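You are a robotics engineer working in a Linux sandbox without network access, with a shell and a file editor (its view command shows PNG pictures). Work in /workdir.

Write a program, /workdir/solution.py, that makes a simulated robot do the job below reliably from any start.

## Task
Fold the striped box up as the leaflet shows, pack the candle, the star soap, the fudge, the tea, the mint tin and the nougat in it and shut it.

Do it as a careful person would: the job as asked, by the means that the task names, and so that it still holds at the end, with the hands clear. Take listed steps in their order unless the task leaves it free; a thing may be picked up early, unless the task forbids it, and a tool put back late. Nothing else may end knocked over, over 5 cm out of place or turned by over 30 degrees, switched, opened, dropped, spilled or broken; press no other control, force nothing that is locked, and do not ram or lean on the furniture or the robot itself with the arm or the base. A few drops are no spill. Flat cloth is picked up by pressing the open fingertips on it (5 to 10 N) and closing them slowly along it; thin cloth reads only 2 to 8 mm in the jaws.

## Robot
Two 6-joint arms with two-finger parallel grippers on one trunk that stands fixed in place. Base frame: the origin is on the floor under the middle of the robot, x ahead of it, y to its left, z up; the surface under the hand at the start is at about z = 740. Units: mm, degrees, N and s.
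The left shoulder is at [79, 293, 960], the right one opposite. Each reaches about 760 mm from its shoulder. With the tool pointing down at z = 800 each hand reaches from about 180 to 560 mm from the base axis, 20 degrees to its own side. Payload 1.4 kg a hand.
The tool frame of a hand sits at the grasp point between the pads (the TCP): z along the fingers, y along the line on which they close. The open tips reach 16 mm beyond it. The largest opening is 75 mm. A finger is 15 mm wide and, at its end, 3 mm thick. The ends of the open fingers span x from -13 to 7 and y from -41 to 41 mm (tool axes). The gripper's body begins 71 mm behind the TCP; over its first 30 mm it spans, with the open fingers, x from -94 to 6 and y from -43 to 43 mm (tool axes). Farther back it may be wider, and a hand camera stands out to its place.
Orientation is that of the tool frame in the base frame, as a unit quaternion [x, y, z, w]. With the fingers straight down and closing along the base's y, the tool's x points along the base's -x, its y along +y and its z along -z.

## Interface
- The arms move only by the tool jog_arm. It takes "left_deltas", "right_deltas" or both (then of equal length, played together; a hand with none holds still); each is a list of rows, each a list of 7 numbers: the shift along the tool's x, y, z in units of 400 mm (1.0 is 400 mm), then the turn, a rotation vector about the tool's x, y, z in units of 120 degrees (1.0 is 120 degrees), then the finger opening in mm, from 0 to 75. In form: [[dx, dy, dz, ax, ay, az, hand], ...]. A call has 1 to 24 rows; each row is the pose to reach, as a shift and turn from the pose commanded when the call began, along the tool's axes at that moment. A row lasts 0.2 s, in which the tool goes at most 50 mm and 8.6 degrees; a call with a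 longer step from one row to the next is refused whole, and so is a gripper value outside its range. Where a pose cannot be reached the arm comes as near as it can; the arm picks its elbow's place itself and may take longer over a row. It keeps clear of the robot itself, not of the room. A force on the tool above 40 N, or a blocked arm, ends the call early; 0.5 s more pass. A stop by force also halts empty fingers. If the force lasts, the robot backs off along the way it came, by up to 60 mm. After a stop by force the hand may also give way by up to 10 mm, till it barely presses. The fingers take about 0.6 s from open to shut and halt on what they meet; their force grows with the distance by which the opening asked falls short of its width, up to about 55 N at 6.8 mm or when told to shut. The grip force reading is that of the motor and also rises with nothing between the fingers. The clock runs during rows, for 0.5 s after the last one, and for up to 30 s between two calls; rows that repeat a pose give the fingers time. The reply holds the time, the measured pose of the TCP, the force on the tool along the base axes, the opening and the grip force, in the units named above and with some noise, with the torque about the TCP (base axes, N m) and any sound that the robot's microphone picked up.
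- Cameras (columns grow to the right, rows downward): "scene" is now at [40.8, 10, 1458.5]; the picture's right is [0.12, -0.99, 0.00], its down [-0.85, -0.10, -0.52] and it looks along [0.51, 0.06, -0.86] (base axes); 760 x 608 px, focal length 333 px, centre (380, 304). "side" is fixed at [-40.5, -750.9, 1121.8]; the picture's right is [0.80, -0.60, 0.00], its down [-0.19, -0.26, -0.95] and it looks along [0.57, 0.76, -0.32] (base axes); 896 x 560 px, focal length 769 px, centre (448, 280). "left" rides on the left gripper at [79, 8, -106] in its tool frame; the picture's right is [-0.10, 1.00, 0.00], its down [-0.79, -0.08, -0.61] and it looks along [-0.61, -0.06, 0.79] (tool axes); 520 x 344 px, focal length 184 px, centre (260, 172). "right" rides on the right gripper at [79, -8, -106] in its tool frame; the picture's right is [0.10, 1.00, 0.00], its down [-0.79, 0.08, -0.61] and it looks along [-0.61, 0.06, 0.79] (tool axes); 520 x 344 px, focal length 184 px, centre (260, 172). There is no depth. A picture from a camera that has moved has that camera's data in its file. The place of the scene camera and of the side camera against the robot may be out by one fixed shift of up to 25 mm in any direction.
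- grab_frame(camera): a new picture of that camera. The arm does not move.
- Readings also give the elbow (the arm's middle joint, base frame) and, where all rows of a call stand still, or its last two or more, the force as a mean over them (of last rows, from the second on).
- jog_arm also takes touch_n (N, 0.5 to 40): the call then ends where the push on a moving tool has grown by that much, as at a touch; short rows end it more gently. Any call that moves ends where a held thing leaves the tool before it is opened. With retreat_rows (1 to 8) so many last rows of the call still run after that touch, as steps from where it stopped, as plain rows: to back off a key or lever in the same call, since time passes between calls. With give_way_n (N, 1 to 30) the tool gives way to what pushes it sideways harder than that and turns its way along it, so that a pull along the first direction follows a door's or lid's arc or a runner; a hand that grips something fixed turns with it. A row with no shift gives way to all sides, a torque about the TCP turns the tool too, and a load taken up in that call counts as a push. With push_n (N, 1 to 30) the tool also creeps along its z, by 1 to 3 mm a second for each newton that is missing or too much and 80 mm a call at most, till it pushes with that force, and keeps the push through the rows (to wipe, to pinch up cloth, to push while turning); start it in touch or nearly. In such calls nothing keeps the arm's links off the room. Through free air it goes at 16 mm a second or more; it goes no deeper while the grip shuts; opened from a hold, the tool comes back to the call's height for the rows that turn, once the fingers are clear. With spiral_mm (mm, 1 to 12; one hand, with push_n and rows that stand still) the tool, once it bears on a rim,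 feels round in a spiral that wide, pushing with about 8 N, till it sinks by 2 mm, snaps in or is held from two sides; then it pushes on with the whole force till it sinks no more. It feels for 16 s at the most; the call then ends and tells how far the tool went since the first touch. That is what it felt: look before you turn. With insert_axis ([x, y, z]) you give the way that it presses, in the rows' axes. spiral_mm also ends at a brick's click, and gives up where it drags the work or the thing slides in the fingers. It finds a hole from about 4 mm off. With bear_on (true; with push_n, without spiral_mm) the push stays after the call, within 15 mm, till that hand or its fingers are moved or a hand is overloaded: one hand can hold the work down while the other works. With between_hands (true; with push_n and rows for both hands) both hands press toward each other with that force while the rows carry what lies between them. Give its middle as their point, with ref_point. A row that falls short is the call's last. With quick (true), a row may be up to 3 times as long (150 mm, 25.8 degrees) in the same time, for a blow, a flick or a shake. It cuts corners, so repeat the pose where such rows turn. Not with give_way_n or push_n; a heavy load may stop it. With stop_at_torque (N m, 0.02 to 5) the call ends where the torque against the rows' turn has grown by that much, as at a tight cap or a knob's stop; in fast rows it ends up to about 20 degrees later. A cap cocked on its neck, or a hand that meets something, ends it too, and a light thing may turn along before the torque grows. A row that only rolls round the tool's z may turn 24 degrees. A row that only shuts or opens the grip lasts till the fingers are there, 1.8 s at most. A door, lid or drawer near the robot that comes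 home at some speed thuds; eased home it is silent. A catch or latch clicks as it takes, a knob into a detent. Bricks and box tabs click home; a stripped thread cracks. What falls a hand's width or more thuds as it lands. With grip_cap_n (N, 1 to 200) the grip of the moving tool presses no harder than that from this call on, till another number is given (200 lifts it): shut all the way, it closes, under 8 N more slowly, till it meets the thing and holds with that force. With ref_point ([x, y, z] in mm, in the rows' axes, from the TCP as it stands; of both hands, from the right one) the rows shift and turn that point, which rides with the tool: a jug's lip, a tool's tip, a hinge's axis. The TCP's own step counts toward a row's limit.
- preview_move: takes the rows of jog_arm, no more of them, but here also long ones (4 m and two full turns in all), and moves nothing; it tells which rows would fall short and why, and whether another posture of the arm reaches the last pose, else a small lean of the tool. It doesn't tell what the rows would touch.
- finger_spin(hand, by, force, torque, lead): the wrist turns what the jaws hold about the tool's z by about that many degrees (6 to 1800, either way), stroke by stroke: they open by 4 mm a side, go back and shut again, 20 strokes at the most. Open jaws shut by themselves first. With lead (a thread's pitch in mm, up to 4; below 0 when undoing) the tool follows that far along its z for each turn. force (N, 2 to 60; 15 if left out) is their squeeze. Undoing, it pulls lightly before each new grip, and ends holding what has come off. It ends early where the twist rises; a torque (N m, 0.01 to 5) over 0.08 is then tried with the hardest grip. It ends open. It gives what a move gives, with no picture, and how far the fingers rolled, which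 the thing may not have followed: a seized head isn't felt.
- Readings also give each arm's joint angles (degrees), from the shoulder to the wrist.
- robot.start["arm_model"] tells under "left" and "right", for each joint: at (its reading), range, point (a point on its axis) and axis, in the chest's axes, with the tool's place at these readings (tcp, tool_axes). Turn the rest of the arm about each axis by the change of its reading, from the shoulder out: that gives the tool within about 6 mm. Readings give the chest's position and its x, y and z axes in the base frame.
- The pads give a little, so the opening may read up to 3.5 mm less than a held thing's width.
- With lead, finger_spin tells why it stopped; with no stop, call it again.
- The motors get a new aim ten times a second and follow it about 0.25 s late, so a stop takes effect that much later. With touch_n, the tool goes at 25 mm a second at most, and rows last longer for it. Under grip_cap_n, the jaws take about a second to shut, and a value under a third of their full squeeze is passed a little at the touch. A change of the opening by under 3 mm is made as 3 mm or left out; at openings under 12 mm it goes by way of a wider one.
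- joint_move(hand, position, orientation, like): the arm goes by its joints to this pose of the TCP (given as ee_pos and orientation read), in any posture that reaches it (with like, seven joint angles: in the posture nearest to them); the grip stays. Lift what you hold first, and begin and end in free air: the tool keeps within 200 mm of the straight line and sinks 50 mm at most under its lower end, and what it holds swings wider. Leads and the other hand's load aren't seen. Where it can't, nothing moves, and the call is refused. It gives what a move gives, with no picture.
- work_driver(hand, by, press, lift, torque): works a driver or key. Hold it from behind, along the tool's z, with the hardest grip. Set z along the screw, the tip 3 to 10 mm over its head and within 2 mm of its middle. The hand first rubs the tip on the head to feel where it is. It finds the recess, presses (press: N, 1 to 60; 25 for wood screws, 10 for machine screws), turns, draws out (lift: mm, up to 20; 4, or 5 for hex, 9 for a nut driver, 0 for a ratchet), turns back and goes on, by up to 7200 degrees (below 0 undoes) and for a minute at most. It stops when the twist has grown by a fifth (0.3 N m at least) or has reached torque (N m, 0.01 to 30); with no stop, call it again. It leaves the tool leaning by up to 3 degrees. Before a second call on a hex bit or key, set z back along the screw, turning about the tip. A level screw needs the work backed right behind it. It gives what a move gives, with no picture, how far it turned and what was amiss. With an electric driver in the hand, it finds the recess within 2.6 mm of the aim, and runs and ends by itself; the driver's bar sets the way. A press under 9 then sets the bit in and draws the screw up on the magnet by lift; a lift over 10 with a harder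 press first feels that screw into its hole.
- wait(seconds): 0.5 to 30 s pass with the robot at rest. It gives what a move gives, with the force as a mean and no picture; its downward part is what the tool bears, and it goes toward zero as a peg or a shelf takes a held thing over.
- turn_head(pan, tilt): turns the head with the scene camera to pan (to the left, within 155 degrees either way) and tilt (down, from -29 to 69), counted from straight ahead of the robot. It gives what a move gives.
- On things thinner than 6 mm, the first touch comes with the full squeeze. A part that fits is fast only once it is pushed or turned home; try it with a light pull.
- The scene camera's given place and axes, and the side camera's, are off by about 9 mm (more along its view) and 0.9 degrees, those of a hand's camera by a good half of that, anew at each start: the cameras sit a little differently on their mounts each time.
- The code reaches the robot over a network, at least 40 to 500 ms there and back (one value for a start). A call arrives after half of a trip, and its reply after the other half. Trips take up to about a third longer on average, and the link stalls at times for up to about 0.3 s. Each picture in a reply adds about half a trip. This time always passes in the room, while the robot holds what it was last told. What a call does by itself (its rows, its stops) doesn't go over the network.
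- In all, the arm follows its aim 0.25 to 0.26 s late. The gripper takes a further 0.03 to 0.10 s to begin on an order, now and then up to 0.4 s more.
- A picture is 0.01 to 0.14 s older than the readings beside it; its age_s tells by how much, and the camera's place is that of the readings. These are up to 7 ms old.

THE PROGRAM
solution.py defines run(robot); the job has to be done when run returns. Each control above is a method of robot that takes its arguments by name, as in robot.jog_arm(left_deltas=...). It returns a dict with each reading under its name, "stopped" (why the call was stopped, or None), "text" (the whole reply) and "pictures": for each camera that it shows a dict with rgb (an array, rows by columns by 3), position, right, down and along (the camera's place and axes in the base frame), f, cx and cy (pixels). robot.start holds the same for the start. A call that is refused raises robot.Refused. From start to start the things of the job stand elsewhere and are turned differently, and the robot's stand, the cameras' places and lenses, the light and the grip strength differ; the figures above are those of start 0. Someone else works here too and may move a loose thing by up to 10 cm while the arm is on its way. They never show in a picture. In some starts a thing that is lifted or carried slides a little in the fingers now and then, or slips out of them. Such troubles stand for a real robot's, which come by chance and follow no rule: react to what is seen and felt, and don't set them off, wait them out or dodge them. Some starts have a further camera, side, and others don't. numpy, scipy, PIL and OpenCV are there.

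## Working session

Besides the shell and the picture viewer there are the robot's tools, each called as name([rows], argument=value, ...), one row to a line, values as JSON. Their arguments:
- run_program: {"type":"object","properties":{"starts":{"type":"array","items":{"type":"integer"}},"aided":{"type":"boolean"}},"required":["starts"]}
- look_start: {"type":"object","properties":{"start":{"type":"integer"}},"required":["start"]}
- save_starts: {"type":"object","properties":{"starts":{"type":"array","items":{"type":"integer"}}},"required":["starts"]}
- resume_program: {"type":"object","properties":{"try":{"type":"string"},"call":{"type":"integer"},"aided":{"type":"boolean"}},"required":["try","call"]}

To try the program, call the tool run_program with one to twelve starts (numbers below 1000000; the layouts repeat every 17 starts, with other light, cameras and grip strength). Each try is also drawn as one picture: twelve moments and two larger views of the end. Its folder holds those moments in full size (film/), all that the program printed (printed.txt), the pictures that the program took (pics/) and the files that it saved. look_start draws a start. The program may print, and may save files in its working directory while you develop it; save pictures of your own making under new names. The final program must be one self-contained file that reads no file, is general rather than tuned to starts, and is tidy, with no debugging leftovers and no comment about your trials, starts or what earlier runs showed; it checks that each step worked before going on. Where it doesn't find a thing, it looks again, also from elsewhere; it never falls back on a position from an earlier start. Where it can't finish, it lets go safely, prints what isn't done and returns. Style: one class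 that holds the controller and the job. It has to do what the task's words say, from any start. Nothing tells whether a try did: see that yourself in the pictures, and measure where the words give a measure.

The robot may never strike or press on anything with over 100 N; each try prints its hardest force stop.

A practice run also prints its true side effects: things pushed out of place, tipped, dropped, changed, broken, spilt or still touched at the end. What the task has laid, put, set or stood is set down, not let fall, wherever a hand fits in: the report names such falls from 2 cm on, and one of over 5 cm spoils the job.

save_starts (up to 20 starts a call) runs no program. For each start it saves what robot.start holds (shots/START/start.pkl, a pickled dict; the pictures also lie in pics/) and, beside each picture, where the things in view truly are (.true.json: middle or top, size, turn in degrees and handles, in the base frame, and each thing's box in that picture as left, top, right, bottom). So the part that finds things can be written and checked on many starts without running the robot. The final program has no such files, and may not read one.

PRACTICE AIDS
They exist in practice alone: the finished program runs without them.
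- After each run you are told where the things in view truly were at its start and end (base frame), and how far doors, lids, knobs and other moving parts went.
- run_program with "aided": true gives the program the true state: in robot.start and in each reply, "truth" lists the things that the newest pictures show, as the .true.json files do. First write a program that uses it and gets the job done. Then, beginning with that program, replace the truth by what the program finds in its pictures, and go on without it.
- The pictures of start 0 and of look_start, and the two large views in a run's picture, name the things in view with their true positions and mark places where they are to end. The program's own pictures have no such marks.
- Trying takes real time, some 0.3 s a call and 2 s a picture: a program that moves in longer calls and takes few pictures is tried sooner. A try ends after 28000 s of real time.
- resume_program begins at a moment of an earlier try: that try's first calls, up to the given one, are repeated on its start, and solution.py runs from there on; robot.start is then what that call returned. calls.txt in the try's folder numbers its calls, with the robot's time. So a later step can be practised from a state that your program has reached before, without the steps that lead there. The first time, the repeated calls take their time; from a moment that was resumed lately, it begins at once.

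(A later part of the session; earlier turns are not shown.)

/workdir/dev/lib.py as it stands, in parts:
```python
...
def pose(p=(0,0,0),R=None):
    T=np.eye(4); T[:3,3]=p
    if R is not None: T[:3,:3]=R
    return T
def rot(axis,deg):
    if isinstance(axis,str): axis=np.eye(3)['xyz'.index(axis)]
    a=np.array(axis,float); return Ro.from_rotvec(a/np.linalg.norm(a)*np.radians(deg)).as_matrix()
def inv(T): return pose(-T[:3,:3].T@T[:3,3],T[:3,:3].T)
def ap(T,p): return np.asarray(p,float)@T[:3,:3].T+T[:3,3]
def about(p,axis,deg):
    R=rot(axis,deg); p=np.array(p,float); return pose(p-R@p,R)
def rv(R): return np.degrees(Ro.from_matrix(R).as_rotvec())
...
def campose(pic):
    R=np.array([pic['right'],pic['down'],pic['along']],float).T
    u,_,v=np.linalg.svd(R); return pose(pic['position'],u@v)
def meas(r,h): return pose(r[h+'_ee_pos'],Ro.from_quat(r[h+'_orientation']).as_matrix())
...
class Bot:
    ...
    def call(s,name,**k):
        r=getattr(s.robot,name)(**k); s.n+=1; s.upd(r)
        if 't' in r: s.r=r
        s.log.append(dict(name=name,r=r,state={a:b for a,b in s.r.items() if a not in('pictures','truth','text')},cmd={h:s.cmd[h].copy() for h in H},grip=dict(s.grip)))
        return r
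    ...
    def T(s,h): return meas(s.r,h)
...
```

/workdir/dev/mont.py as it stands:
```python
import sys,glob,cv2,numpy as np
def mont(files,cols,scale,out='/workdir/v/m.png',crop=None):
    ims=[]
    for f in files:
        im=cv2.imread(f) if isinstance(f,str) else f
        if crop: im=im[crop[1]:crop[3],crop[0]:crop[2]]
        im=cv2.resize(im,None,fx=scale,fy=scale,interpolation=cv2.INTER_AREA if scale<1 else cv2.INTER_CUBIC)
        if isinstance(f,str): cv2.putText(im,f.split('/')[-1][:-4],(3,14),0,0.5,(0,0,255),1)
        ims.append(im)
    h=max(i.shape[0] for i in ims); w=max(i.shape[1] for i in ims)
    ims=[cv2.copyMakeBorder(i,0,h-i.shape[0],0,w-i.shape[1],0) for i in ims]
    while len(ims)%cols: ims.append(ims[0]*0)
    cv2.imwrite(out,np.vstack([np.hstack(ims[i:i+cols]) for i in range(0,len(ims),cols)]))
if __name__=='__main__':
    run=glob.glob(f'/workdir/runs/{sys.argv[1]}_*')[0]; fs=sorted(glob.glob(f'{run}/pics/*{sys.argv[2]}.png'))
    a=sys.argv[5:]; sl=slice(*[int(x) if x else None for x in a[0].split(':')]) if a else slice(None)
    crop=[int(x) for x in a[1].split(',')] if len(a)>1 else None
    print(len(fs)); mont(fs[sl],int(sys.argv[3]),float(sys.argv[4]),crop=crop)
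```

run_program(starts=[12], aided=true)

```text
start 12: the program ran to its end; ended at 46 s after 34 calls; force stops 0; side effects: none; picture: runs/006_start12/film.png
truly, at the start (base frame, mm): striped box middle [349.0, -190.0, 741.0], turned 172.0 degrees; candle middle [415.0, 219.0, 759.0], turned 26.0 degrees; striped box inside top [349.0, -192.0, 742.0], turned 172.0 degrees; star soap middle [479.0, 247.0, 758.0], turned 13.0 degrees; fudge middle [444.0, 144.0, 758.0], turned 109.0 degrees; tea middle [509.0, 170.0, 759.0], turned 28.0 degrees; mint tin middle [474.0, 70.0, 758.0], turned 10.0 degrees; nougat middle [539.0, 96.0, 758.0], turned 116.0 degrees; striped box front wall middle [363.0, -96.0, 741.0], turned to -0.0 degrees (shut 90.0, open 0.0); striped box wall top middle [367.0, -68.0, 741.0], turned to -0.0 degrees (shut 90.0, open 0.0); striped box inner wall middle [371.0, -40.0, 741.0], turned to -0.0 degrees (shut 90.0, open 0.0); striped box right front ear middle [248.0, -78.0, 741.0], turned to -0.0 degrees (shut 90.0, open 0.0); striped box right side middle [233.0, -173.0, 741.0], turned to -0.0 degrees (shut 90.0, open 0.0); treats board middle [477.0, 157.0, 744.0], turned 22.0 degrees; striped box left front ear middle [479.0, -112.0, 741.0], turned to -0.0 degrees (shut 90.0, open 0.0); striped box left side middle [465.0, -207.0, 741.0], turned to -0.0 degrees (shut 90.0, open 0.0)
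truly, at the end (base frame, mm): striped box middle [349.0, -190.0, 741.0], turned 172.0 degrees; candle middle [415.0, 219.0, 759.0], turned 26.0 degrees; striped box inside top [349.0, -192.0, 742.0], turned 172.0 degrees; star soap middle [479.0, 247.0, 758.0], turned 13.0 degrees; fudge middle [444.0, 144.0, 758.0], turned 109.0 degrees; tea middle [509.0, 170.0, 759.0], turned 28.0 degrees; mint tin middle [474.0, 70.0, 758.0], turned 10.0 degrees; nougat middle [539.0, 96.0, 758.0], turned 116.0 degrees; striped box lid flap middle [309.0, -463.0, 741.0], turned to 0.0 degrees (shut 90.0, open 0.0); striped box lid middle [322.0, -376.0, 741.0], turned to 0.0 degrees (shut 90.0, open 0.0); striped box right lid wing middle [215.0, -364.0, 741.0], turned to 0.0 degrees (shut 90.0, open 0.0); striped box left lid wing middle [428.0, -395.0, 741.0], turned to 0.0 degrees (shut 90.0, open 0.0); treats board middle [477.0, 157.0, 744.0], turned 22.0 degrees; striped box back wall middle [335.0, -285.0, 741.0], turned to -0.0 degrees (shut 90.0, open 0.0); striped box right back ear middle [220.0, -267.0, 741.0], turned to 0.0 degrees (shut 90.0, open 0.0); striped box left back ear middle [451.0, -301.0, 741.0], turned to 0.0 degrees (shut 90.0, open 0.0)
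truly, parts that move: striped box front wall turns from 90 (shut) to 0 (open) degrees: -0 at the start, -0 to -0 on the way, -0 at the end; striped box wall top turns from 90 (shut) to 0 (open) degrees: -0 at the start, -0 to -0 on the way, -0 at the end; striped box inner wall turns from 90 (shut) to 0 (open) degrees: -0 at the start, -0 to -0 on the way, -0 at the end; striped box right front ear turns from 90 (shut) to 0 (open) degrees: -0 at the start, -0 to -0 on the way, -0 at the end; striped box right side turns from 90 (shut) to 0 (open) degrees: -0 at the start, -0 to -0 on the way, -0 at the end; striped box left front ear turns from 90 (shut) to 0 (open) degrees: -0 at the start, -0 to -0 on the way, -0 at the end; striped box left side turns from 90 (shut) to 0 (open) degrees: -0 at the start, -0 to -0 on the way, -0 at the end; striped box back wall turns from 90 (shut) to 0 (open) degrees: -0 at the start, -0 to -0 on the way, -0 at the end
```

```bash
cd /workdir; cut -c1-200 runs/006*/log.txt; python3 dev/mont.py 006 side 4 0.5 1:
```

```text
[[   1.    -0.1    0.2  206.1]
 [  -0.2   -0.4    0.9 -891.5]
 [   0.    -0.9   -0.4 1161.1]
 [   0.     0.     0.     1. ]]
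[-11.7  44.9  90.7  64.   94.  -11. ] 0.0015557652563253383 24.007913483922792 [ 349.2 -380.3  803. ]
[-19.1  39.5 109.6  49.9  96.4 -18. ] 0.00038964484289820254 38.13169502497741 [ 284.3 -411.6  773. ]
[-16.4  59.4  70.3  69.5  95.5 -15.5] 0.041919493871378354 18.46827354179277 [ 393.2 -426.9  773. ]
[ 0.2 59.6 70.  70.4 89.9  0.2] 0.008295747763517158 17.578489641369956 [ 411.3 -298.2  773. ]
[  2.9  39.7 109.3  50.9  89.    2.7] 0.019051807604020612 37.0728414001178 [ 302.4 -282.9  773. ]
[15.8 52.1 77.1 70.1 84.6 14.9] 0.015432675580263185 17.872357156908734 [ 377.1 -182.3  803. ]
[19.5 45.3 98.2 55.4 83.4 18.4] 0.0005242054495963669 32.61570155218839 [ 317.7 -173.9  773. ]
[13.4 67.  55.1 77.4 85.5 12.6] 0.001310377291850737 10.567498014533768 [ 426.6 -189.2  773. ]
[ 24.6  91.5   5.3 101.4  81.8  23.3] 19.646292154438896 -13.389464067755114 [441.9 -80.3 773. ]
[29.6 73.7 41.3 82.6 80.3 28.1] 0.0026027197280759167 5.445090488639266 [395.2 -53.6 773. ]
[32.3 56.4 76.1 64.6 79.5 30.7] 0.009677679362129802 23.394848685938925 [333. -65. 773.]
[ 292.1 -557.8  960. ]
75.54767012296325
[-49.3  26.5  76.3  77.2  90.   10.2] 0.07008692138330323 10.845486941600981 [ 292.1 -557.8  960. ]
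24  | l p[299.  329.2 980.1] e[-1.  -0.8  0.1] a[-0.1 -0.3  0.3] F[1.1 0.1 0.3] w74.9 | r p[ 290.2 -560.   960.4] e[-1.9 -2.2  0.4] a[-0.2 -0.1  0.2] F[-0.5  0.3 -0.1] w74.9
26  | l p[299.  329.2 980.1] e[-1.  -0.8  0.1] a[-0.1 -0.3  0.3] F[1.1 0.1 0.2] w74.9 | r p[ 290.5 -559.8  960.4] e[-1.6 -2.   0.4] a[-0.3  0.   0.1] F[-0.2  0.1 -0.2] w0.0
[-44.4  25.1  78.4  76.5  90.  -29.9] 0.004339582457107161 11.471195292554384 [ 292.1 -557.8  960. ]
28  | l p[298.9 329.3 980.1] e[-1.1 -0.7  0.1] a[-0.1 -0.3  0.3] F[ 0.9 -0.2 -0.1] w74.9 | r p[ 291.8 -557.2  959.3] e[-0.3  0.6 -0.7] a[ 0.1  0.2 -0.5] F[ 2.5 -2.9  0.8] w74.9
30  | l p[298.9 329.2 980.1] e[-1.1 -0.8  0.1] a[-0.1 -0.3  0.3] F[ 0.9 -0.2 -0.1] w74.9 | r p[ 291.3 -557.2  959.6] e[-0.8  0.6 -0.4] a[ 0.1  0.1 -0.3] F[ 0.9 -1.   0.2] w0.0
[-41.1  19.   86.8  74.1  90.  -71.7] 0.005412394203953177 13.861757295731223 [ 292.1 -557.8  960. ]
32  | l p[298.9 329.2 980.2] e[-1.1 -0.8  0.2] a[-0.1 -0.3  0.3] F[ 0.4 -0.1  0.3] w74.9 | r p[ 291.  -557.2  958.3] e[-1.1  0.6 -1.7] a[ 0.3  0.2 -0.3] F[ 0.9 -1.2 -0.4] w74.9
34  | l p[298.9 329.2 980.2] e[-1.1 -0.8  0.2] a[-0.1 -0.3  0.3] F[ 0.8  0.1 -0. ] w74.9 | r p[ 291.2 -556.9  959.1] e[-0.9  0.9 -0.9] a[-0.   0.1 -0.3] F[ 0.1 -0.1 -0.5] w0.0
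[ -41.5   11.6   96.3   72.1   90.  -117.1] 0.013860644958576616 0.9099361229026215 [ 292.1 -557.8  960. ]
7
```

View /workdir/v/m.png

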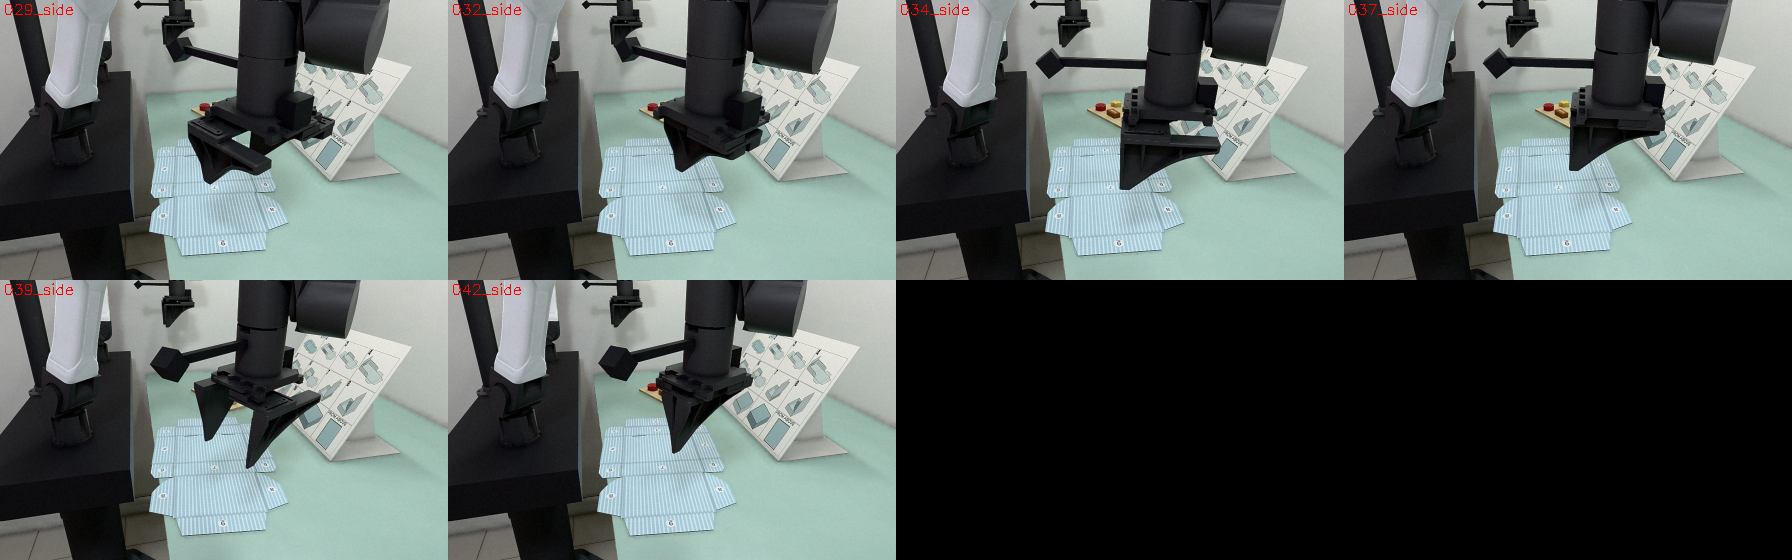

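```bash
cd /workdir; cat > dev/off.py <<'E'
from lib import *
import glob
from mont import mont
def load(n): return pickle.load(open(glob.glob(f'/workdir/runs/{n}_*')[0]+'/log.pkl','rb'))
def pics(L,cam): return [(e['r']['pictures'][cam],e) for e in L if cam in e['r'].get('pictures',{})]
def proj(pic,P,C=None):
    c=ap(inv(campose(pic) if C is None else C),P); return c[...,:2]/np.maximum(c[...,2:],1e-3)*pic['f']+[pic['cx']-.5,pic['cy']-.5]
def rect(pic,O,U,V,ur,vr,s,C=None,grid=10,gamma=1):
    u,v=np.meshgrid(np.arange(ur[0],ur[1],1/s),np.arange(vr[0],vr[1],1/s))
    m=proj(pic,O+u[...,None]*U+v[...,None]*V,C).astype(np.float32)
    im=cv2.remap(np.ascontiguousarray(pic['rgb'][...,::-1]),m[...,0],m[...,1],cv2.INTER_CUBIC)
    if gamma!=1: im=(255*(im/255.)**gamma).astype(np.uint8)
    if grid: im=dogrid(im,ur,vr,s,grid)
    return im
def dogrid(im,ur,vr,s,grid):
    o=im.copy()
    for a in range(int(np.ceil(ur[0]/grid))*grid,int(ur[1]),grid):
        x=int(round((a-ur[0])*s)); cv2.line(o,(x,0),(x,9999),(0,0,255) if a%50==0 else (0,160,255),1)
        if a%50==0: cv2.putText(im,str(a),(x+2,12),0,0.45,(0,0,255),1)
    for a in range(int(np.ceil(vr[0]/grid))*grid,int(vr[1]),grid):
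        x=int(round((a-vr[0])*s)); cv2.line(o,(0,x),(9999,x),(0,0,255) if a%50==0 else (0,160,255),1)
        if a%50==0: cv2.putText(im,str(a),(2,x-2),0,0.45,(0,0,255),1)
    return cv2.addWeighted(im,.7,o,.3,0)
E
cd dev; python3 - <<'E'
from off import *
L=load('006'); P=pics(L,'side'); out=[]
for i,(U,y) in [(3,(0,0)),(4,(1,0)),(5,(1,0))]:
    pic,e=P[i]; T=meas(e['state'],'right')
    out.append(rect(pic,T[:3,3],T[:3,U],T[:3,2],(-120,120),(-200,30),2.4,gamma=.5))
mont(out,3,1,'/workdir/v/a.png')
P=pics(L,'right'); B=pose([349,-190,741.5],rot('z',172)); out=[]
for pic,e in [P[0],P[5],P[9]]: out.append(rect(pic,B[:3,3],B[:3,0],B[:3,1],(-160,160),(-200,320),1.6,grid=50))
mont(out,3,1,'/workdir/v/b.png')
E
```

```text
(no output)
```

View /workdir/v/a.png

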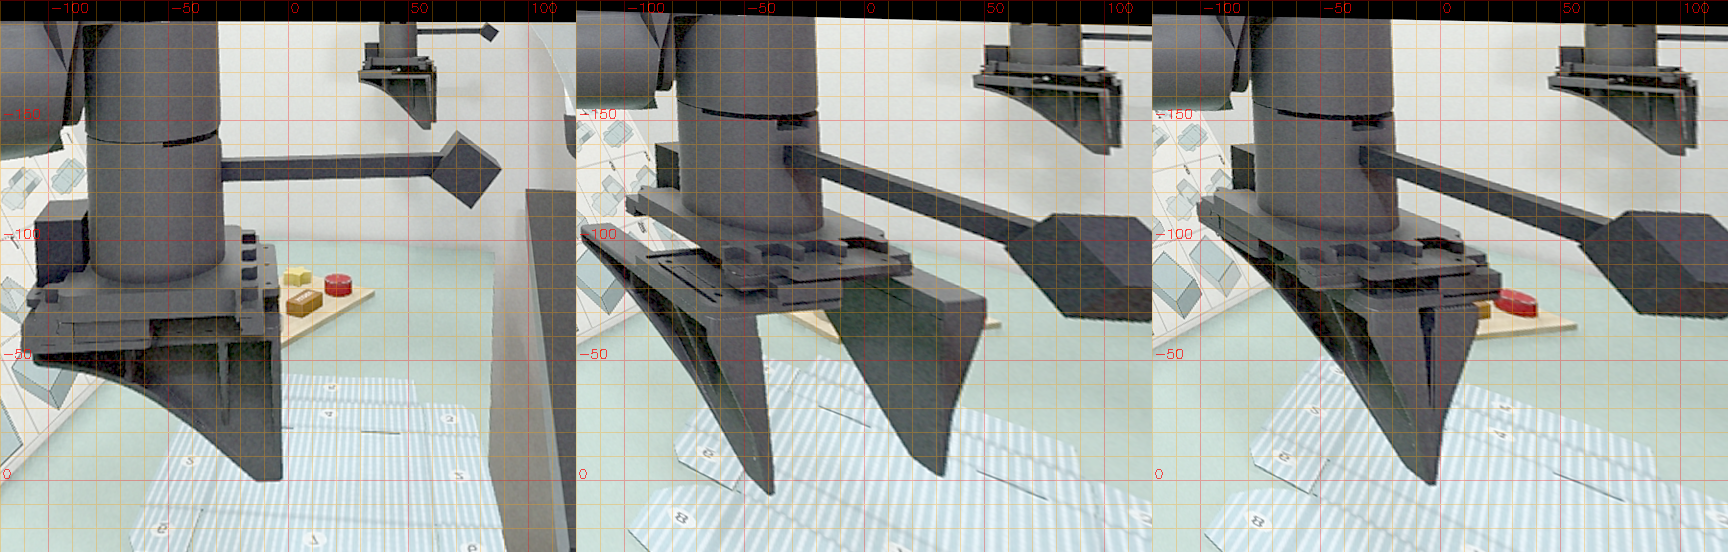

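View /workdir/v/b.png

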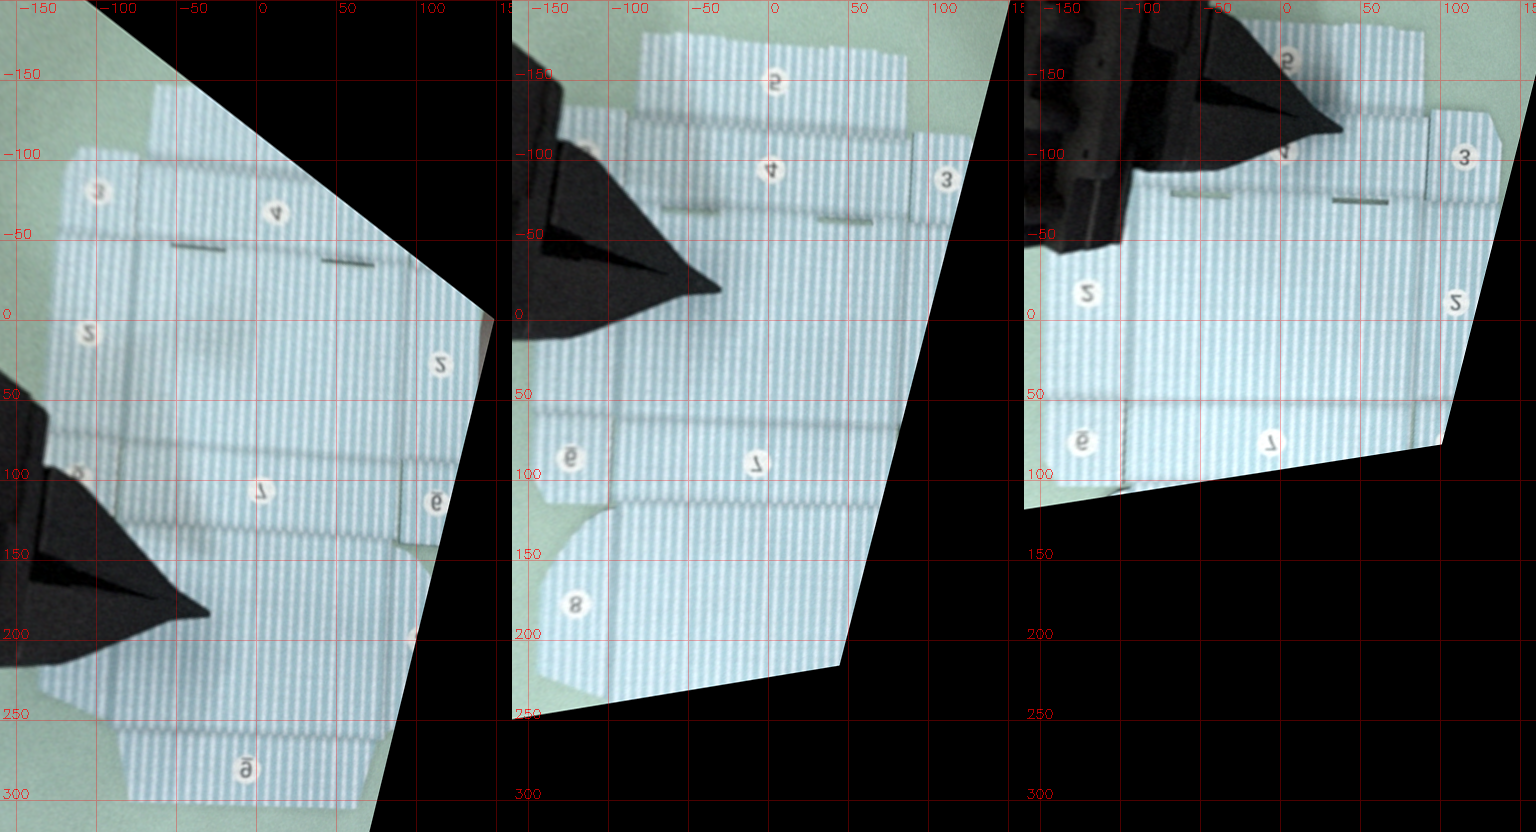

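```bash
cd /workdir/dev; python3 - <<'E'
from off import *
import json
out=[]
for i in (3,12):
    s=pickle.load(open(f'../shots/{i}/start.pkl','rb')); pic=s['pictures']['side']
    T={}
    for c in ['scene','right','left','side']:
        for t in json.load(open(f'../shots/{i}/pics/000_{c}.true.json'))['things']: T[t['name']]=t
    b=T['striped box']; B=pose([*b['centre'][:2],741.5],rot('z',b['yaw']))
    out.append(rect(pic,B[:3,3],B[:3,0],B[:3,1],(-180,180),(-230,340),2.2,grid=10))
mont(out,2,1,'/workdir/v/b.png')
E
```

```text
(no output)
```

View /workdir/v/b.png

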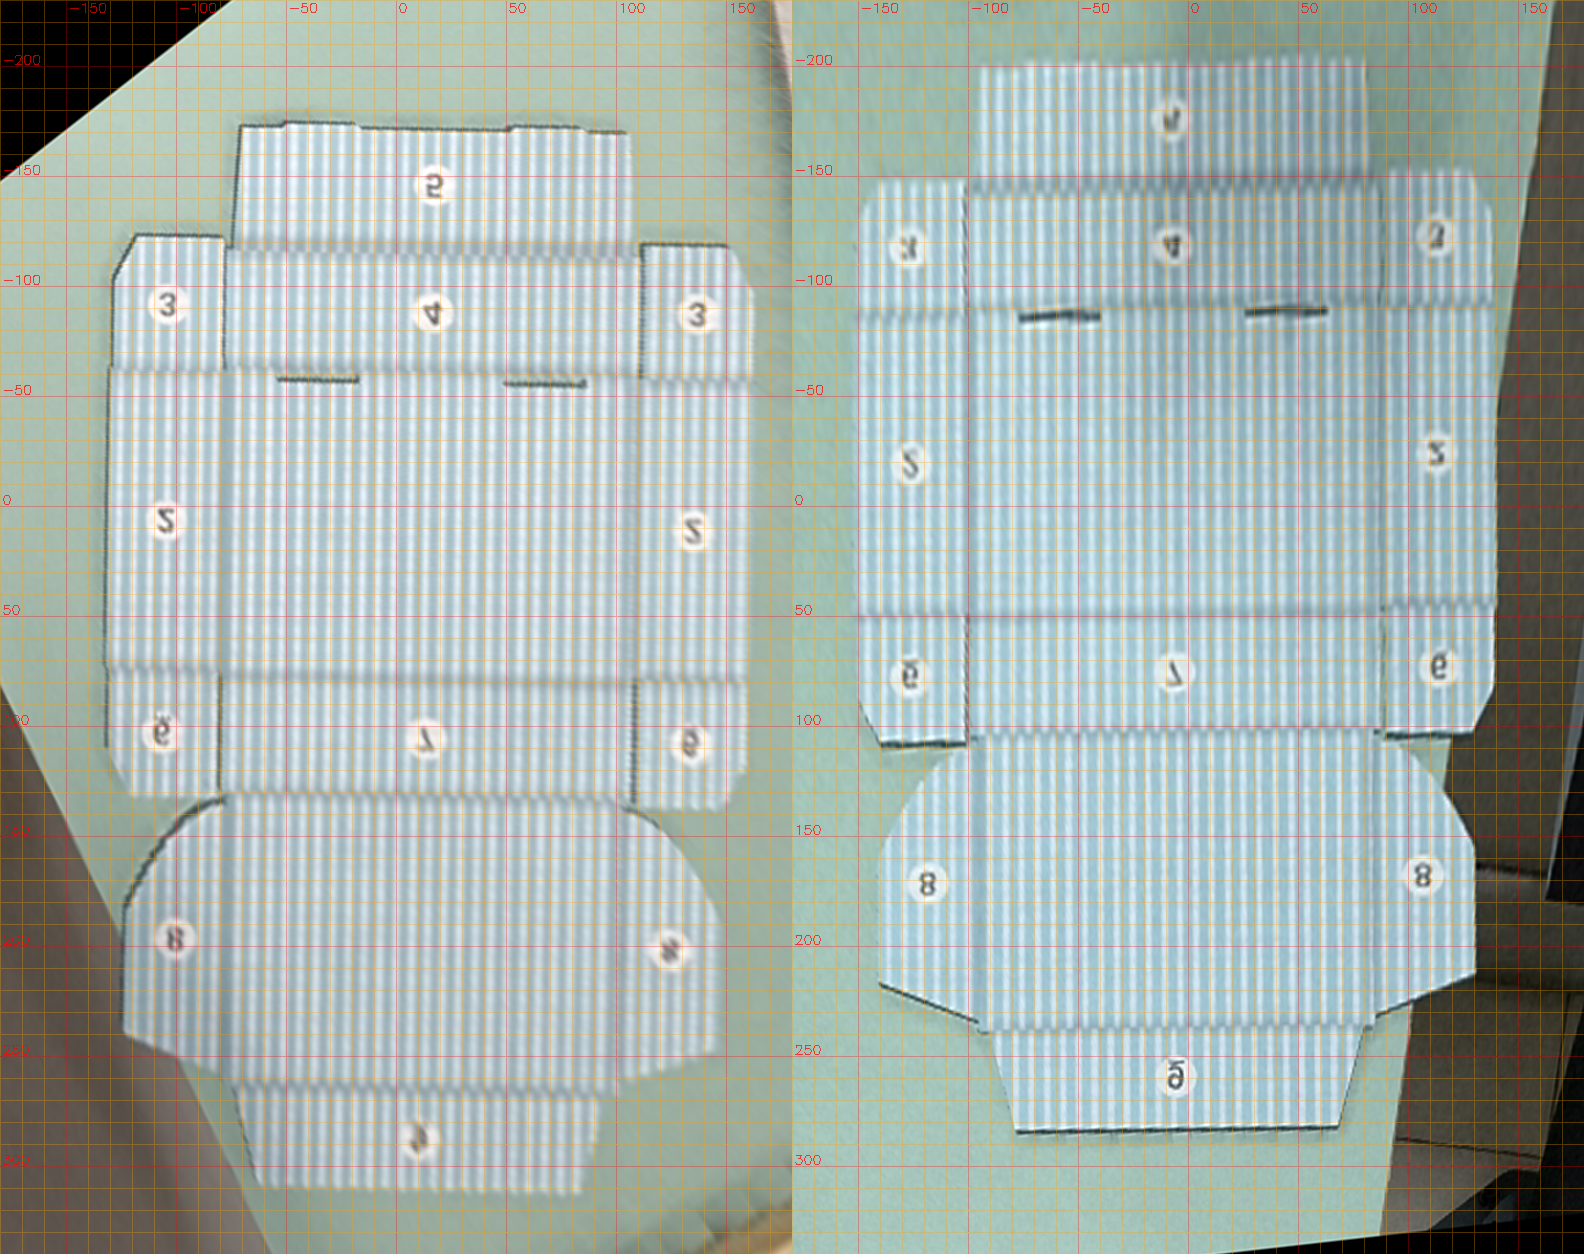

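```bash
cd /workdir/dev; python3 - <<'E'
from off import *
import json
def flat(i,s=2.2,ur=(-180,180),vr=(-230,340),Hm=None):
    st=pickle.load(open(f'../shots/{i}/start.pkl','rb')); pic=st['pictures']['side']
    T={}
    for c in ['scene','right','left','side']:
        for t in json.load(open(f'../shots/{i}/pics/000_{c}.true.json'))['things']: T[t['name']]=t
    b=T['striped box']; B=pose([*b['centre'][:2],741.5],rot('z',b['yaw']))
    return rect(pic,B[:3,3],B[:3,0],B[:3,1],ur,vr,s,grid=0)
a=flat(3)
px=np.array([[168,305],[433,312],[697,314],[434,186],[166,520],[693,531],[161,733],[427,738],[690,744],[418,1138]],float)
mm=np.array([[-116.7,-96.5],[0,-95.6],[116.7,-96.5],[0,-151.9],[-117,0],[117,0],[-116.7,95.1],[0,95.8],[116.7,95.1],[0,276.4]])
Hm,_=cv2.findHomography(px,mm); print((cv2.perspectiveTransform(px[None],Hm)[0]-mm).T)
S=np.array([[2.2,0,180*2.2],[0,2.2,230*2.2],[0,0,1]])
ref=cv2.warpPerspective(a,S@Hm,a.shape[1::-1])
def feat(im):
    f=im.astype(np.float32); g=f[...,1]-(f[...,0]+f[...,2])/2; g=cv2.GaussianBlur(np.clip(g/f.mean(2),-.02,.12),(0,0),3); return g
def feat2(im):
    f=im.astype(np.float32).mean(2); return cv2.GaussianBlur(f,(0,0),1.5)-cv2.GaussianBlur(f,(0,0),10)
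mask=np.zeros(a.shape[:2],np.uint8); cv2.rectangle(mask,(70,100),(720,1180),1,-1)
acc=[ref.astype(float)]
for i in (5,10,12,8,11,2):
    b=flat(i); W=np.eye(3,dtype=np.float32)
    try:
        for sg in (21,9):
            c,W=cv2.findTransformECC(feat(ref),feat(b),W,cv2.MOTION_HOMOGRAPHY,(3,80,1e-5),mask,sg)
        c2,W=cv2.findTransformECC(feat2(ref),feat2(b),W,cv2.MOTION_HOMOGRAPHY,(3,80,1e-5),mask,13)
        print(i,c,c2)
        if c2>0.35: acc.append(cv2.warpPerspective(b,W,a.shape[1::-1],flags=cv2.WARP_INVERSE_MAP+cv2.INTER_CUBIC).astype(float))
    except Exception as e: print(i,'fail')
m=np.median(acc,0).astype(np.uint8)
o=[]
for im in (ref,m):
    im=cv2.resize(im,None,fx=1.2,fy=1.2,interpolation=cv2.INTER_CUBIC)
    o.append(dogrid(im,(-180,180),(-230,340),2.64,10)[90:1440,60:-60])
mont(o,2,1,'/workdir/v/b.png')
pts=dict(iw=(240,126),t1=(284,123),t2=(356,124),t3=(360,128),t4=(509,130),t5=(513,127),t6=(582,128),t7=(587,132),iw2=(628,133),iw3=(233,247),e1=(136,235),e2=(223,236),e3=(113,279),e4=(112,366),s1=(108,369),s2=(105,668),b1=(107,745),b2=(130,795),b3=(218,798),sl=(278,379),sl2=(358,380),w0=(224,800),w1=(190,811),w2=(157,845),w3=(124,907),w4=(123,1035),w5=(218,1073),f0=(236,1087),f1=(256,1185),f2=(580,1193),f3=(603,1097),d8=(176,938),d82=(670,950),e5=(728,246),e6=(753,290),e7=(642,244))
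for k,p in pts.items(): print(k,cv2.perspectiveTransform(np.array([[p]],float),Hm)[0,0],end='; ')
E
```

```text
[[-0.1  0.2 -0.2 -0.3  0.6 -0.4 -0.6  0.7  0.4 -0.3]
 [-0.   0.  -0.4  0.2 -0.2  0.1  0.5 -0.4  0.5 -0.2]]
5 fail
10 fail
12 fail
8 fail
11 fail
2 fail
iw [ -86.2 -176.9]; t1 [ -66.8 -178.6]; t2 [ -35.1 -178.7]; t3 [ -33.3 -177. ]; t4 [  32.3 -177.2]; t5 [  34.1 -178.6]; t6 [  64.4 -178.7]; t7 [  66.7 -177. ]; iw2 [  84.7 -176.8]; iw3 [ -88.5 -122.9]; e1 [-131.4 -127.5]; e2 [ -93.  -127.8]; e3 [-141.3 -107.7]; e4 [-141.3  -68.8]; s1 [-143.   -67.4]; s2 [-142.6   66.8]; b1 [-141.2  101.5]; b2 [-130.7  123.8]; b3 [-91.6 124.3]; sl [-67.7 -64.4]; sl2 [-32.4 -64.6]; w0 [-88.9 125.2]; w1 [-103.9  130.5]; w2 [-118.4  146.1]; w3 [-132.7  174.5]; w4 [-132.4  232.4]; w5 [-89.8 248.7]; f0 [-81.7 254.9]; f1 [-72.1 299.2]; f2 [ 72.1 299.5]; f3 [ 81.5 255.7]; d8 [-109.4  188. ]; d82 [110.  188.6]; e5 [ 129.6 -127.4]; e6 [ 140.9 -108. ]; e7 [  91.8 -127.6]; <stdin>:17: RuntimeWarning: invalid value encountered in divide
```

View /workdir/v/b.png

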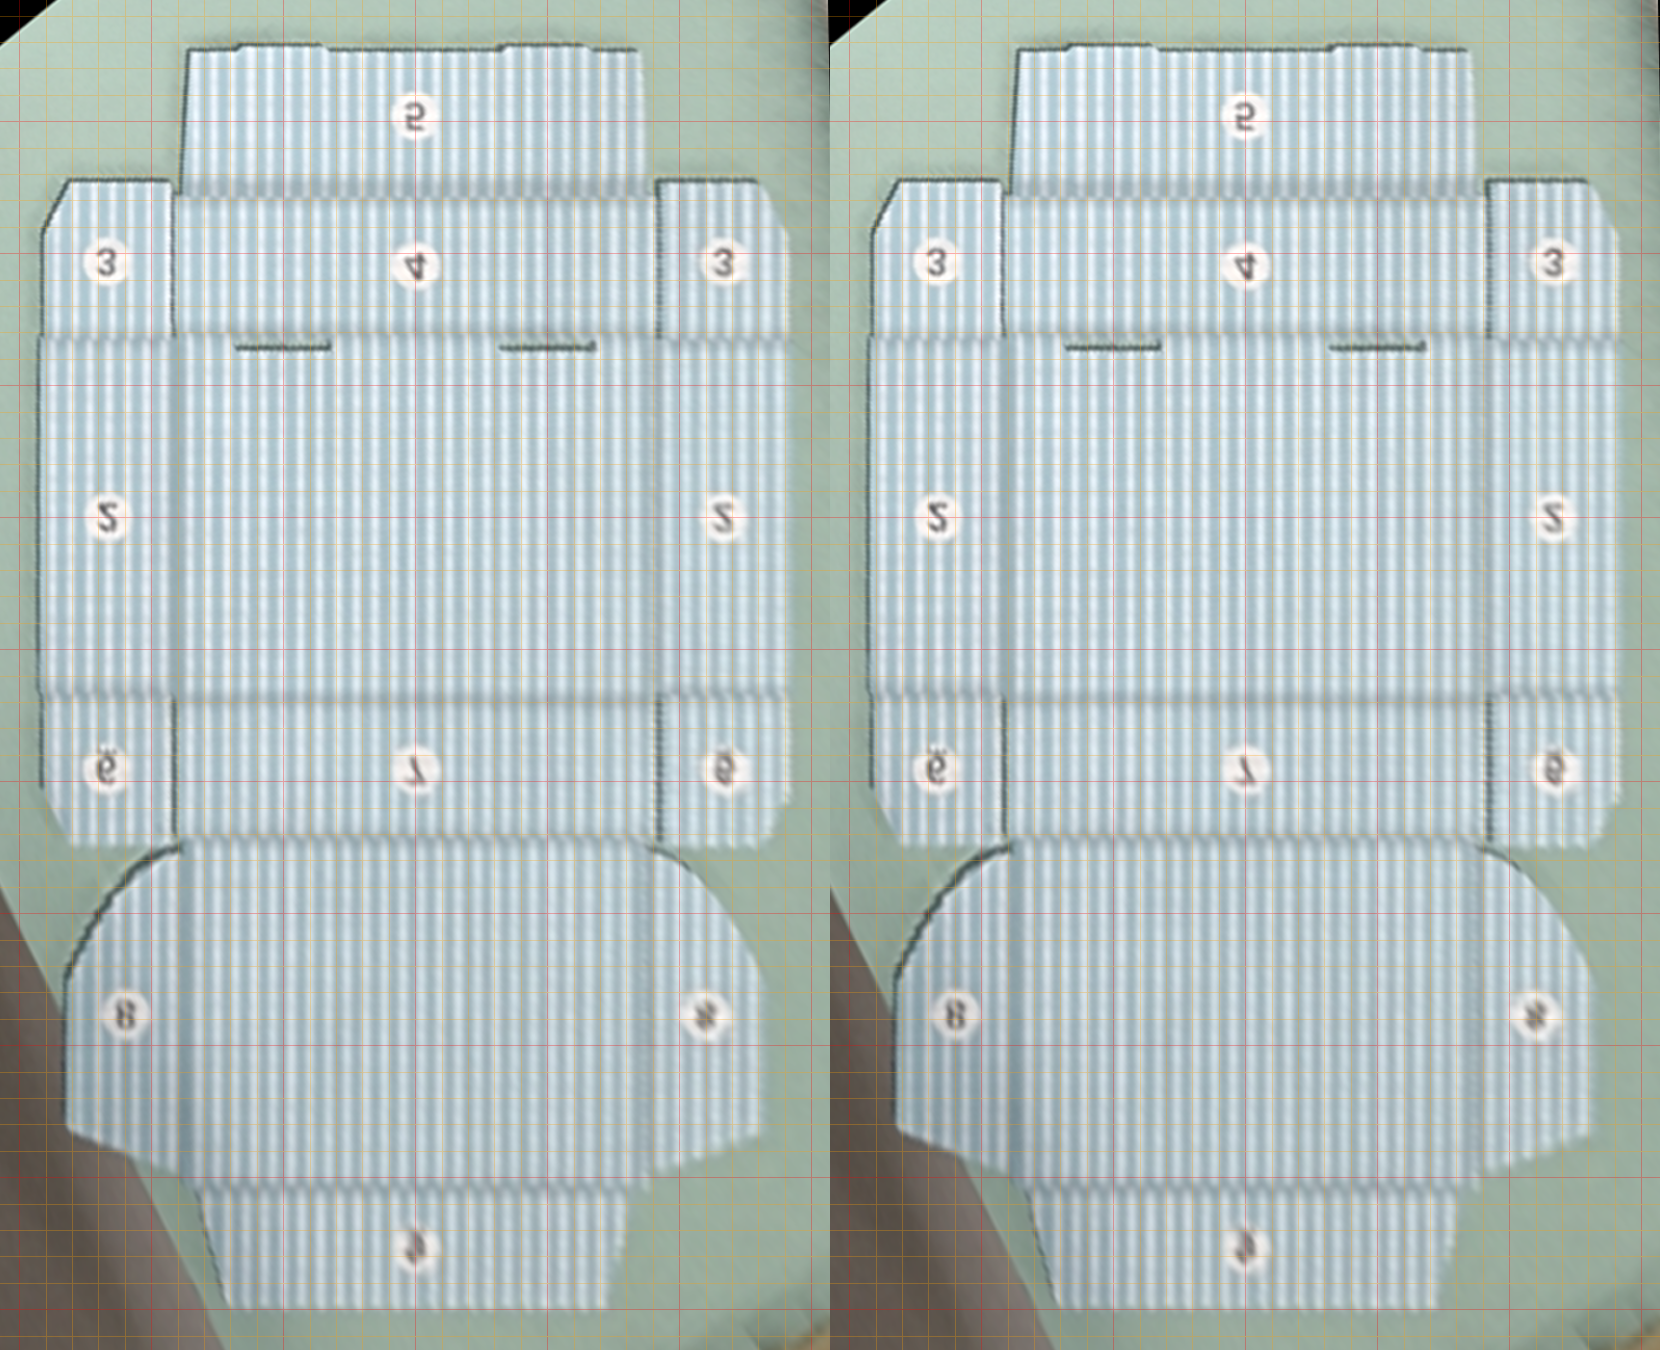

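```bash
cd /workdir/dev; cat > model.py <<'E'
from lib import *
def mirror(p): return [(-u,v) for u,v in p[::-1]]
def both(p): return p+mirror(p)
PAN={'base':(None,None,None,both([(91,-69.5),(91,69.5)])),
 'front':('base',(0,-69.5),(-1,0),both([(91,-121.5),(91,-69.5)])),
 'top':('front',(0,-121.5),(-1,0),both([(88.5,-126.4),(88.5,-121.5)])),
 'inner':('top',(0,-126.4),(-1,0),both([(85.3,-176.8),(88.5,-126.4)])),
 'back':('base',(0,69.5),(1,0),both([(91,69.5),(91,122.5)])),
 'lid':('back',(0,122.5),(1,0),both([(87.7,122.5),(87.7,254)])),
 'flap':('lid',(0,254),(1,0),both([(82,254),(72,299.3)]))}
for s,k in ((1,'+'),(-1,'-')):
    f=(lambda p:p) if s>0 else mirror
    PAN['side'+k]=('base',(91*s,0),(0,-s),f([(91,-67.2),(143,-67.2),(143,67.2),(91,67.2)]))
    PAN['fear'+k]=('side'+k,(0,-67.2),(-1,0),f([(92.3,-127.3),(130.5,-127.3),(141.2,-108),(141.2,-67.2),(92.3,-67.2)]))
    PAN['bear'+k]=('side'+k,(0,67.2),(1,0),f([(92.3,67.2),(141.2,67.2),(141.2,103),(130.5,124),(92.3,124)]))
    PAN['wing'+k]=('lid',(87.7*s,0),(0,-s),f([(87.7,124.5),(103.9,130.5),(118.4,146),(132.5,174.5),(132.5,232.4),(87.7,250)]))
DISC={'front':(0,-95.6),'inner':(0,-151.9),'back':(0,95.8),'flap':(0,276.4)}
for s,k in ((1,'+'),(-1,'-')): DISC.update({'side'+k:(117*s,0),'fear'+k:(116.7*s,-96.5),'bear'+k:(116.7*s,95.1),'wing'+k:(109.7*s,188.3)})
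TN={'right side':'side+','left side':'side-','right front ear':'fear+','left front ear':'fear-','right back ear':'bear+','left back ear':'bear-','front wall':'front','wall top':'top','inner wall':'inner','back wall':'back','lid':'lid','lid flap':'flap','right lid wing':'wing+','left lid wing':'wing-'}
MID=0.8
def frames(ang):
    F={}
    for k,(par,p,a,_) in PAN.items():
        F[k]=np.eye(4) if par is None else F[par]@about([*p,MID],[*a,0],ang.get(k,0))
    return F
def poly3(k,F,z=MID): return ap(F[k],[(*p,z) for p in PAN[k][3]])
def project(pic,C,P):
    c=(np.asarray(P)-C[:3,3])@C[:3,:3]; return c[...,:2]/np.maximum(c[...,2:],1)*pic['f']+[pic['cx']-.5,pic['cy']-.5]
def draw(pic,C,ang,sc=1):
    im=np.ascontiguousarray(pic['rgb'][...,::-1]).copy(); F=frames(ang)
    if sc!=1: im=cv2.resize(im,None,fx=sc,fy=sc,interpolation=cv2.INTER_CUBIC)
    for k in PAN:
        P=poly3(k,F)
        for a,b in zip(P,np.roll(P,1,0)):
            Q=a+(b-a)*np.linspace(0,1,25)[:,None]; Q=Q[(Q-C[:3,3])@C[:3,2]>10]
            for p in (project(pic,C,Q)+.5)*sc-.5:
                if abs(p).max()<5000: cv2.circle(im,(int(round(p[0])),int(round(p[1]))),0,(0,0,255),-1)
    return im
OUT=both([(85.3,-176.8),(88.5,-126.4),(92.3,-127.3),(130.5,-127.3),(141.2,-108),(141.2,-67.2),(143,-67),(143,67),(141.2,67.2),(141.2,103),(130.5,124),(92.3,124),(103.9,130.5),(118.4,146),(132.5,174.5),(132.5,232.4),(87.7,250),(82,254),(72,299.3)])
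def samples(poly,step=5):
    P=[];N=[]; poly=np.array(poly,float)
    for a,b in zip(poly,np.roll(poly,-1,0)):
        L=np.linalg.norm(b-a); n=int(L/step)
        if n<2: continue
        for t in (np.arange(n)+.5)/n: P.append([*(a+(b-a)*t),0]); N.append([(b-a)[1]/L,-(b-a)[0]/L,0])
    return np.array(P),np.array(N)
def twist(x,c):
    R=Ro.from_rotvec(np.radians(x[3:6])).as_matrix(); return pose(c-R@c+x[:3],R)
def samp(im,p): return cv2.remap(im,p[...,0].astype(np.float32),p[...,1].astype(np.float32),cv2.INTER_LINEAR,borderMode=cv2.BORDER_CONSTANT,borderValue=0)
def fitflat(pic,C0,pivot=None,sig=(10,10,10,4,4,4),ranges=(30,20,12,6,3,3)):
    f=pic['rgb'].astype(np.float32); Y=f.mean(2); g=(f[...,1]-f[...,2])/(Y+1)+0.35*(f[...,1]-f[...,0])/(Y+1)
    g=cv2.GaussianBlur(g,(0,0),0.8); ok=cv2.erode((cv2.GaussianBlur(Y,(0,0),2)>75).astype(np.float32),np.ones((5,5)))
    P,N=samples(OUT); P[:,2]=1.0; x=np.zeros(6); c=C0[:3,3] if pivot is None else pivot
    for R in ranges:
        C=twist(x,c)@C0; p=project(pic,C,P); n=project(pic,C,P+np.cross([0,0,1],N))-p; n=np.c_[n[:,1],-n[:,0]]; n/=np.linalg.norm(n,axis=1)[:,None]+1e-9
        n*=np.sign(((project(pic,C,P+N)-p)*n).sum(1))[:,None]
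        w=4; t=np.arange(-R-w,R+w+1); Q=p[:,None]+n[:,None]*t[:,None]; G=samp(g,Q); O=samp(ok,Q)
        ker=np.r_[-np.ones(w),0,np.ones(w)]/w; D=cv2.filter2D(G,-1,ker[None])[:,w:-w]*(cv2.erode(O,np.ones((1,2*w+1)))[:,w:-w]>.99)
        j=D.argmax(1); i=np.arange(len(P)); v=D[i,j]; j=np.clip(j,1,2*R-1)
        off=j-R+np.clip(.5*(D[i,j-1]-D[i,j+1])/np.minimum(D[i,j-1]-2*D[i,j]+D[i,j+1],-1e-6),-1,1)
        m=(v>0.06)&((P-C[:3,3])@C[:3,2]>20); tg=(p+n*off[:,None])[m]
        def res(x): return ((project(pic,twist(x,c)@C0,P[m])-tg)*n[m]).sum(1)
        for _ in range(5):
            r=res(x); J=np.array([(res(x+np.eye(6)[k]*.01)-r)/.01 for k in range(6)]).T; s=max(R/4,.7); W=1/(1+(r/s)**2)/s**2/6
            x=x-np.linalg.solve(J.T@(J*W[:,None])+np.diag(1/np.square(sig)),J.T@(W*r)+x/np.square(sig))
    return twist(x,c)@C0,x,(abs(res(x))<1).sum(),m.sum()
E
python3 - <<'E'
from off import *
from model import *
B=pose([349,-190.5,740],rot('z',172)); out=[]
for run in ('004','006'):
    L=load(run)
    for pic,e in pics(L,'right')[:11]:
        T=meas(e['state'],'right'); C0=inv(B)@campose(pic)
        C,x,a,b=fitflat(pic,C0,pivot=(inv(B)@T)[:3,3])
        Tt=B@C@inv(C0)@inv(B)@T; D=inv(T)@Tt
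        print(np.array(e['state']['right_joint angles'])[[0,1,3,4,5,6]],'base',Tt[:3,3]-T[:3,3],rv(Tt[:3,:3]@T[:3,:3].T),'tool',D[:3,3],rv(D[:3,:3]),a,b)
        out.append(draw(pic,C,{}))
mont(out[10:22],3,1)
E
```

```text
[-14.6  15.4 111.7  28.8  84.  -13.5] base [-6.6  3.9 -1.1] [ 3.2  2.6 -1.8] tool [ 6.4  3.9 -1.7] [-2.1  2.6  2.9] 109 112
[-27.9  11.8 131.8  13.9  78.9 -25.4] base [-4.1  6.5 -2.9] [ 4.3  1.8 -1.5] tool [5.  6.5 0.9] [-3.2  1.8  3.2] 126 129
[-21.6  36.3  94.7  25.   80.9 -19.9] base [-6.7  2.9 -0.1] [ 3.7  2.  -1.7] tool [ 6.   2.9 -2.8] [-2.6  2.   3.1] 59 67
[-5.2 35.7 96.  23.2 87.7 -4.9] base [-6.6  2.3 -5.1] [ 3.3  0.5 -1. ] tool [8.2 2.4 1.8] [-2.6  0.4  2.3] 61 66
[ -3.9   6.4 138.7  10.2  88.2  -3.7] base [-6.2  1.4 -3.1] [ 2.9  2.7 -1.8] tool [6.9 1.4 0.2] [-1.9  2.7  2.8] 128 130
[ 16.9  21.5 102.5  31.6  96.9  15.2] base [-6.2 -3.7 -5.2] [ 1.8  2.9 -1.1] tool [ 7.9 -3.7  2. ] [-1.2  2.9  1.8] 97 111
[ 22.6  14.7 127.7  14.6  99.3  20.5] base [-4.5 -4.7 -4.9] [ 1.1  3.1 -1.7] tool [ 6.2 -4.7  2.6] [-0.4  3.1  2. ] 109 121
[12.4 41.3 85.6 28.2 95.6 11.4] base [-8.5 -2.3 -2.7] [ 1.9  1.5 -1.1] tool [ 8.8 -2.4 -1.2] [-1.2  1.5  1.8] 55 57
[24.  53.1 64.6 38.9 99.8 21.7] base [-8.8 -4.7 -3.7] [-0.   1.1 -1.5] tool [ 9.6 -4.7 -0.4] [0.7 1.  1.4] 32 33
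[ 33.3  45.1  82.1  32.  103.3  30.5] base [-6.  -9.  -6.5] [ 0.4  2.5 -1.3] tool [ 8.2 -9.   3.4] [0.1 2.5 1.4] 62 69
[ 36.8  27.4 109.2  23.1 104.5  33.9] base [ -2.8 -10.2  -6.8] [ 0.2  3.  -1.5] tool [  5.4 -10.2   5.1] [0.4 3.  1.5] 96 108
[-12.   44.5  91.3  63.3  93.6 -10.9] base [1.2 2.  5.1] [ 2.   2.1 -3. ] tool [ 0.6  2.  -5.3] [-2.8  2.1  2.1] 110 124
[-19.2  39.4 110.1  49.8  96.4 -17.9] base [2.  3.1 4.2] [ 2.4  1.9 -3.2] tool [-0.4  3.2 -4.6] [-3.4  1.9  2.1] 104 121
[-16.6  59.2  70.7  68.9  95.9 -15.7] base [-0.4  1.5  4. ] [ 2.6  0.2 -2.5] tool [ 1.7  1.5 -3.6] [-3.3  0.2  1.5] 82 93
[ 0.4 59.3 70.5 69.9 90.2  0.2] base [-0.2  0.3  5.8] [ 1.   2.  -2.8] tool [ 2.1  0.3 -5.4] [-1.9  2.   2.3] 95 107
[  2.7  39.8 109.6  50.9  89.4   2.4] base [ 0.  -1.1  6.1] [ 0.9  2.4 -3.1] tool [ 2.1 -1.1 -5.7] [-2.   2.4  2.6] 140 161
[16.2 52.2 76.6 70.3 84.9 15. ] base [-0.1 -3.1  5.2] [-0.1  2.5 -2.8] tool [ 1.8 -3.1 -4.9] [-0.9  2.5  2.6] 109 127
[19.5 45.1 98.5 55.8 83.8 18.2] base [ 0.5 -4.5  5. ] [-0.3  2.5 -3.1] tool [ 1.3 -4.6 -4.8] [-0.8  2.5  2.9] 97 129
[13.4 67.2 54.1 77.9 85.3 12.9] base [-0.3 -2.9  5. ] [ 0.6  2.6 -2.6] tool [ 2.  -2.9 -4.6] [-1.4  2.6  2.2] 89 105
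[29.6 73.2 42.8 81.2 80.6 27.9] base [-2.2 -7.3  4. ] [-1.3  1.4 -3.3] tool [ 3.4 -7.3 -3. ] [0.2 1.4 3.6] 65 79
[32.1 56.5 76.7 64.5 79.9 30.3] base [ 1.6 -9.3  3.6] [-0.8  2.4 -3. ] tool [-0.3 -9.3 -3.9] [-0.3  2.4  3. ] 81 87
```

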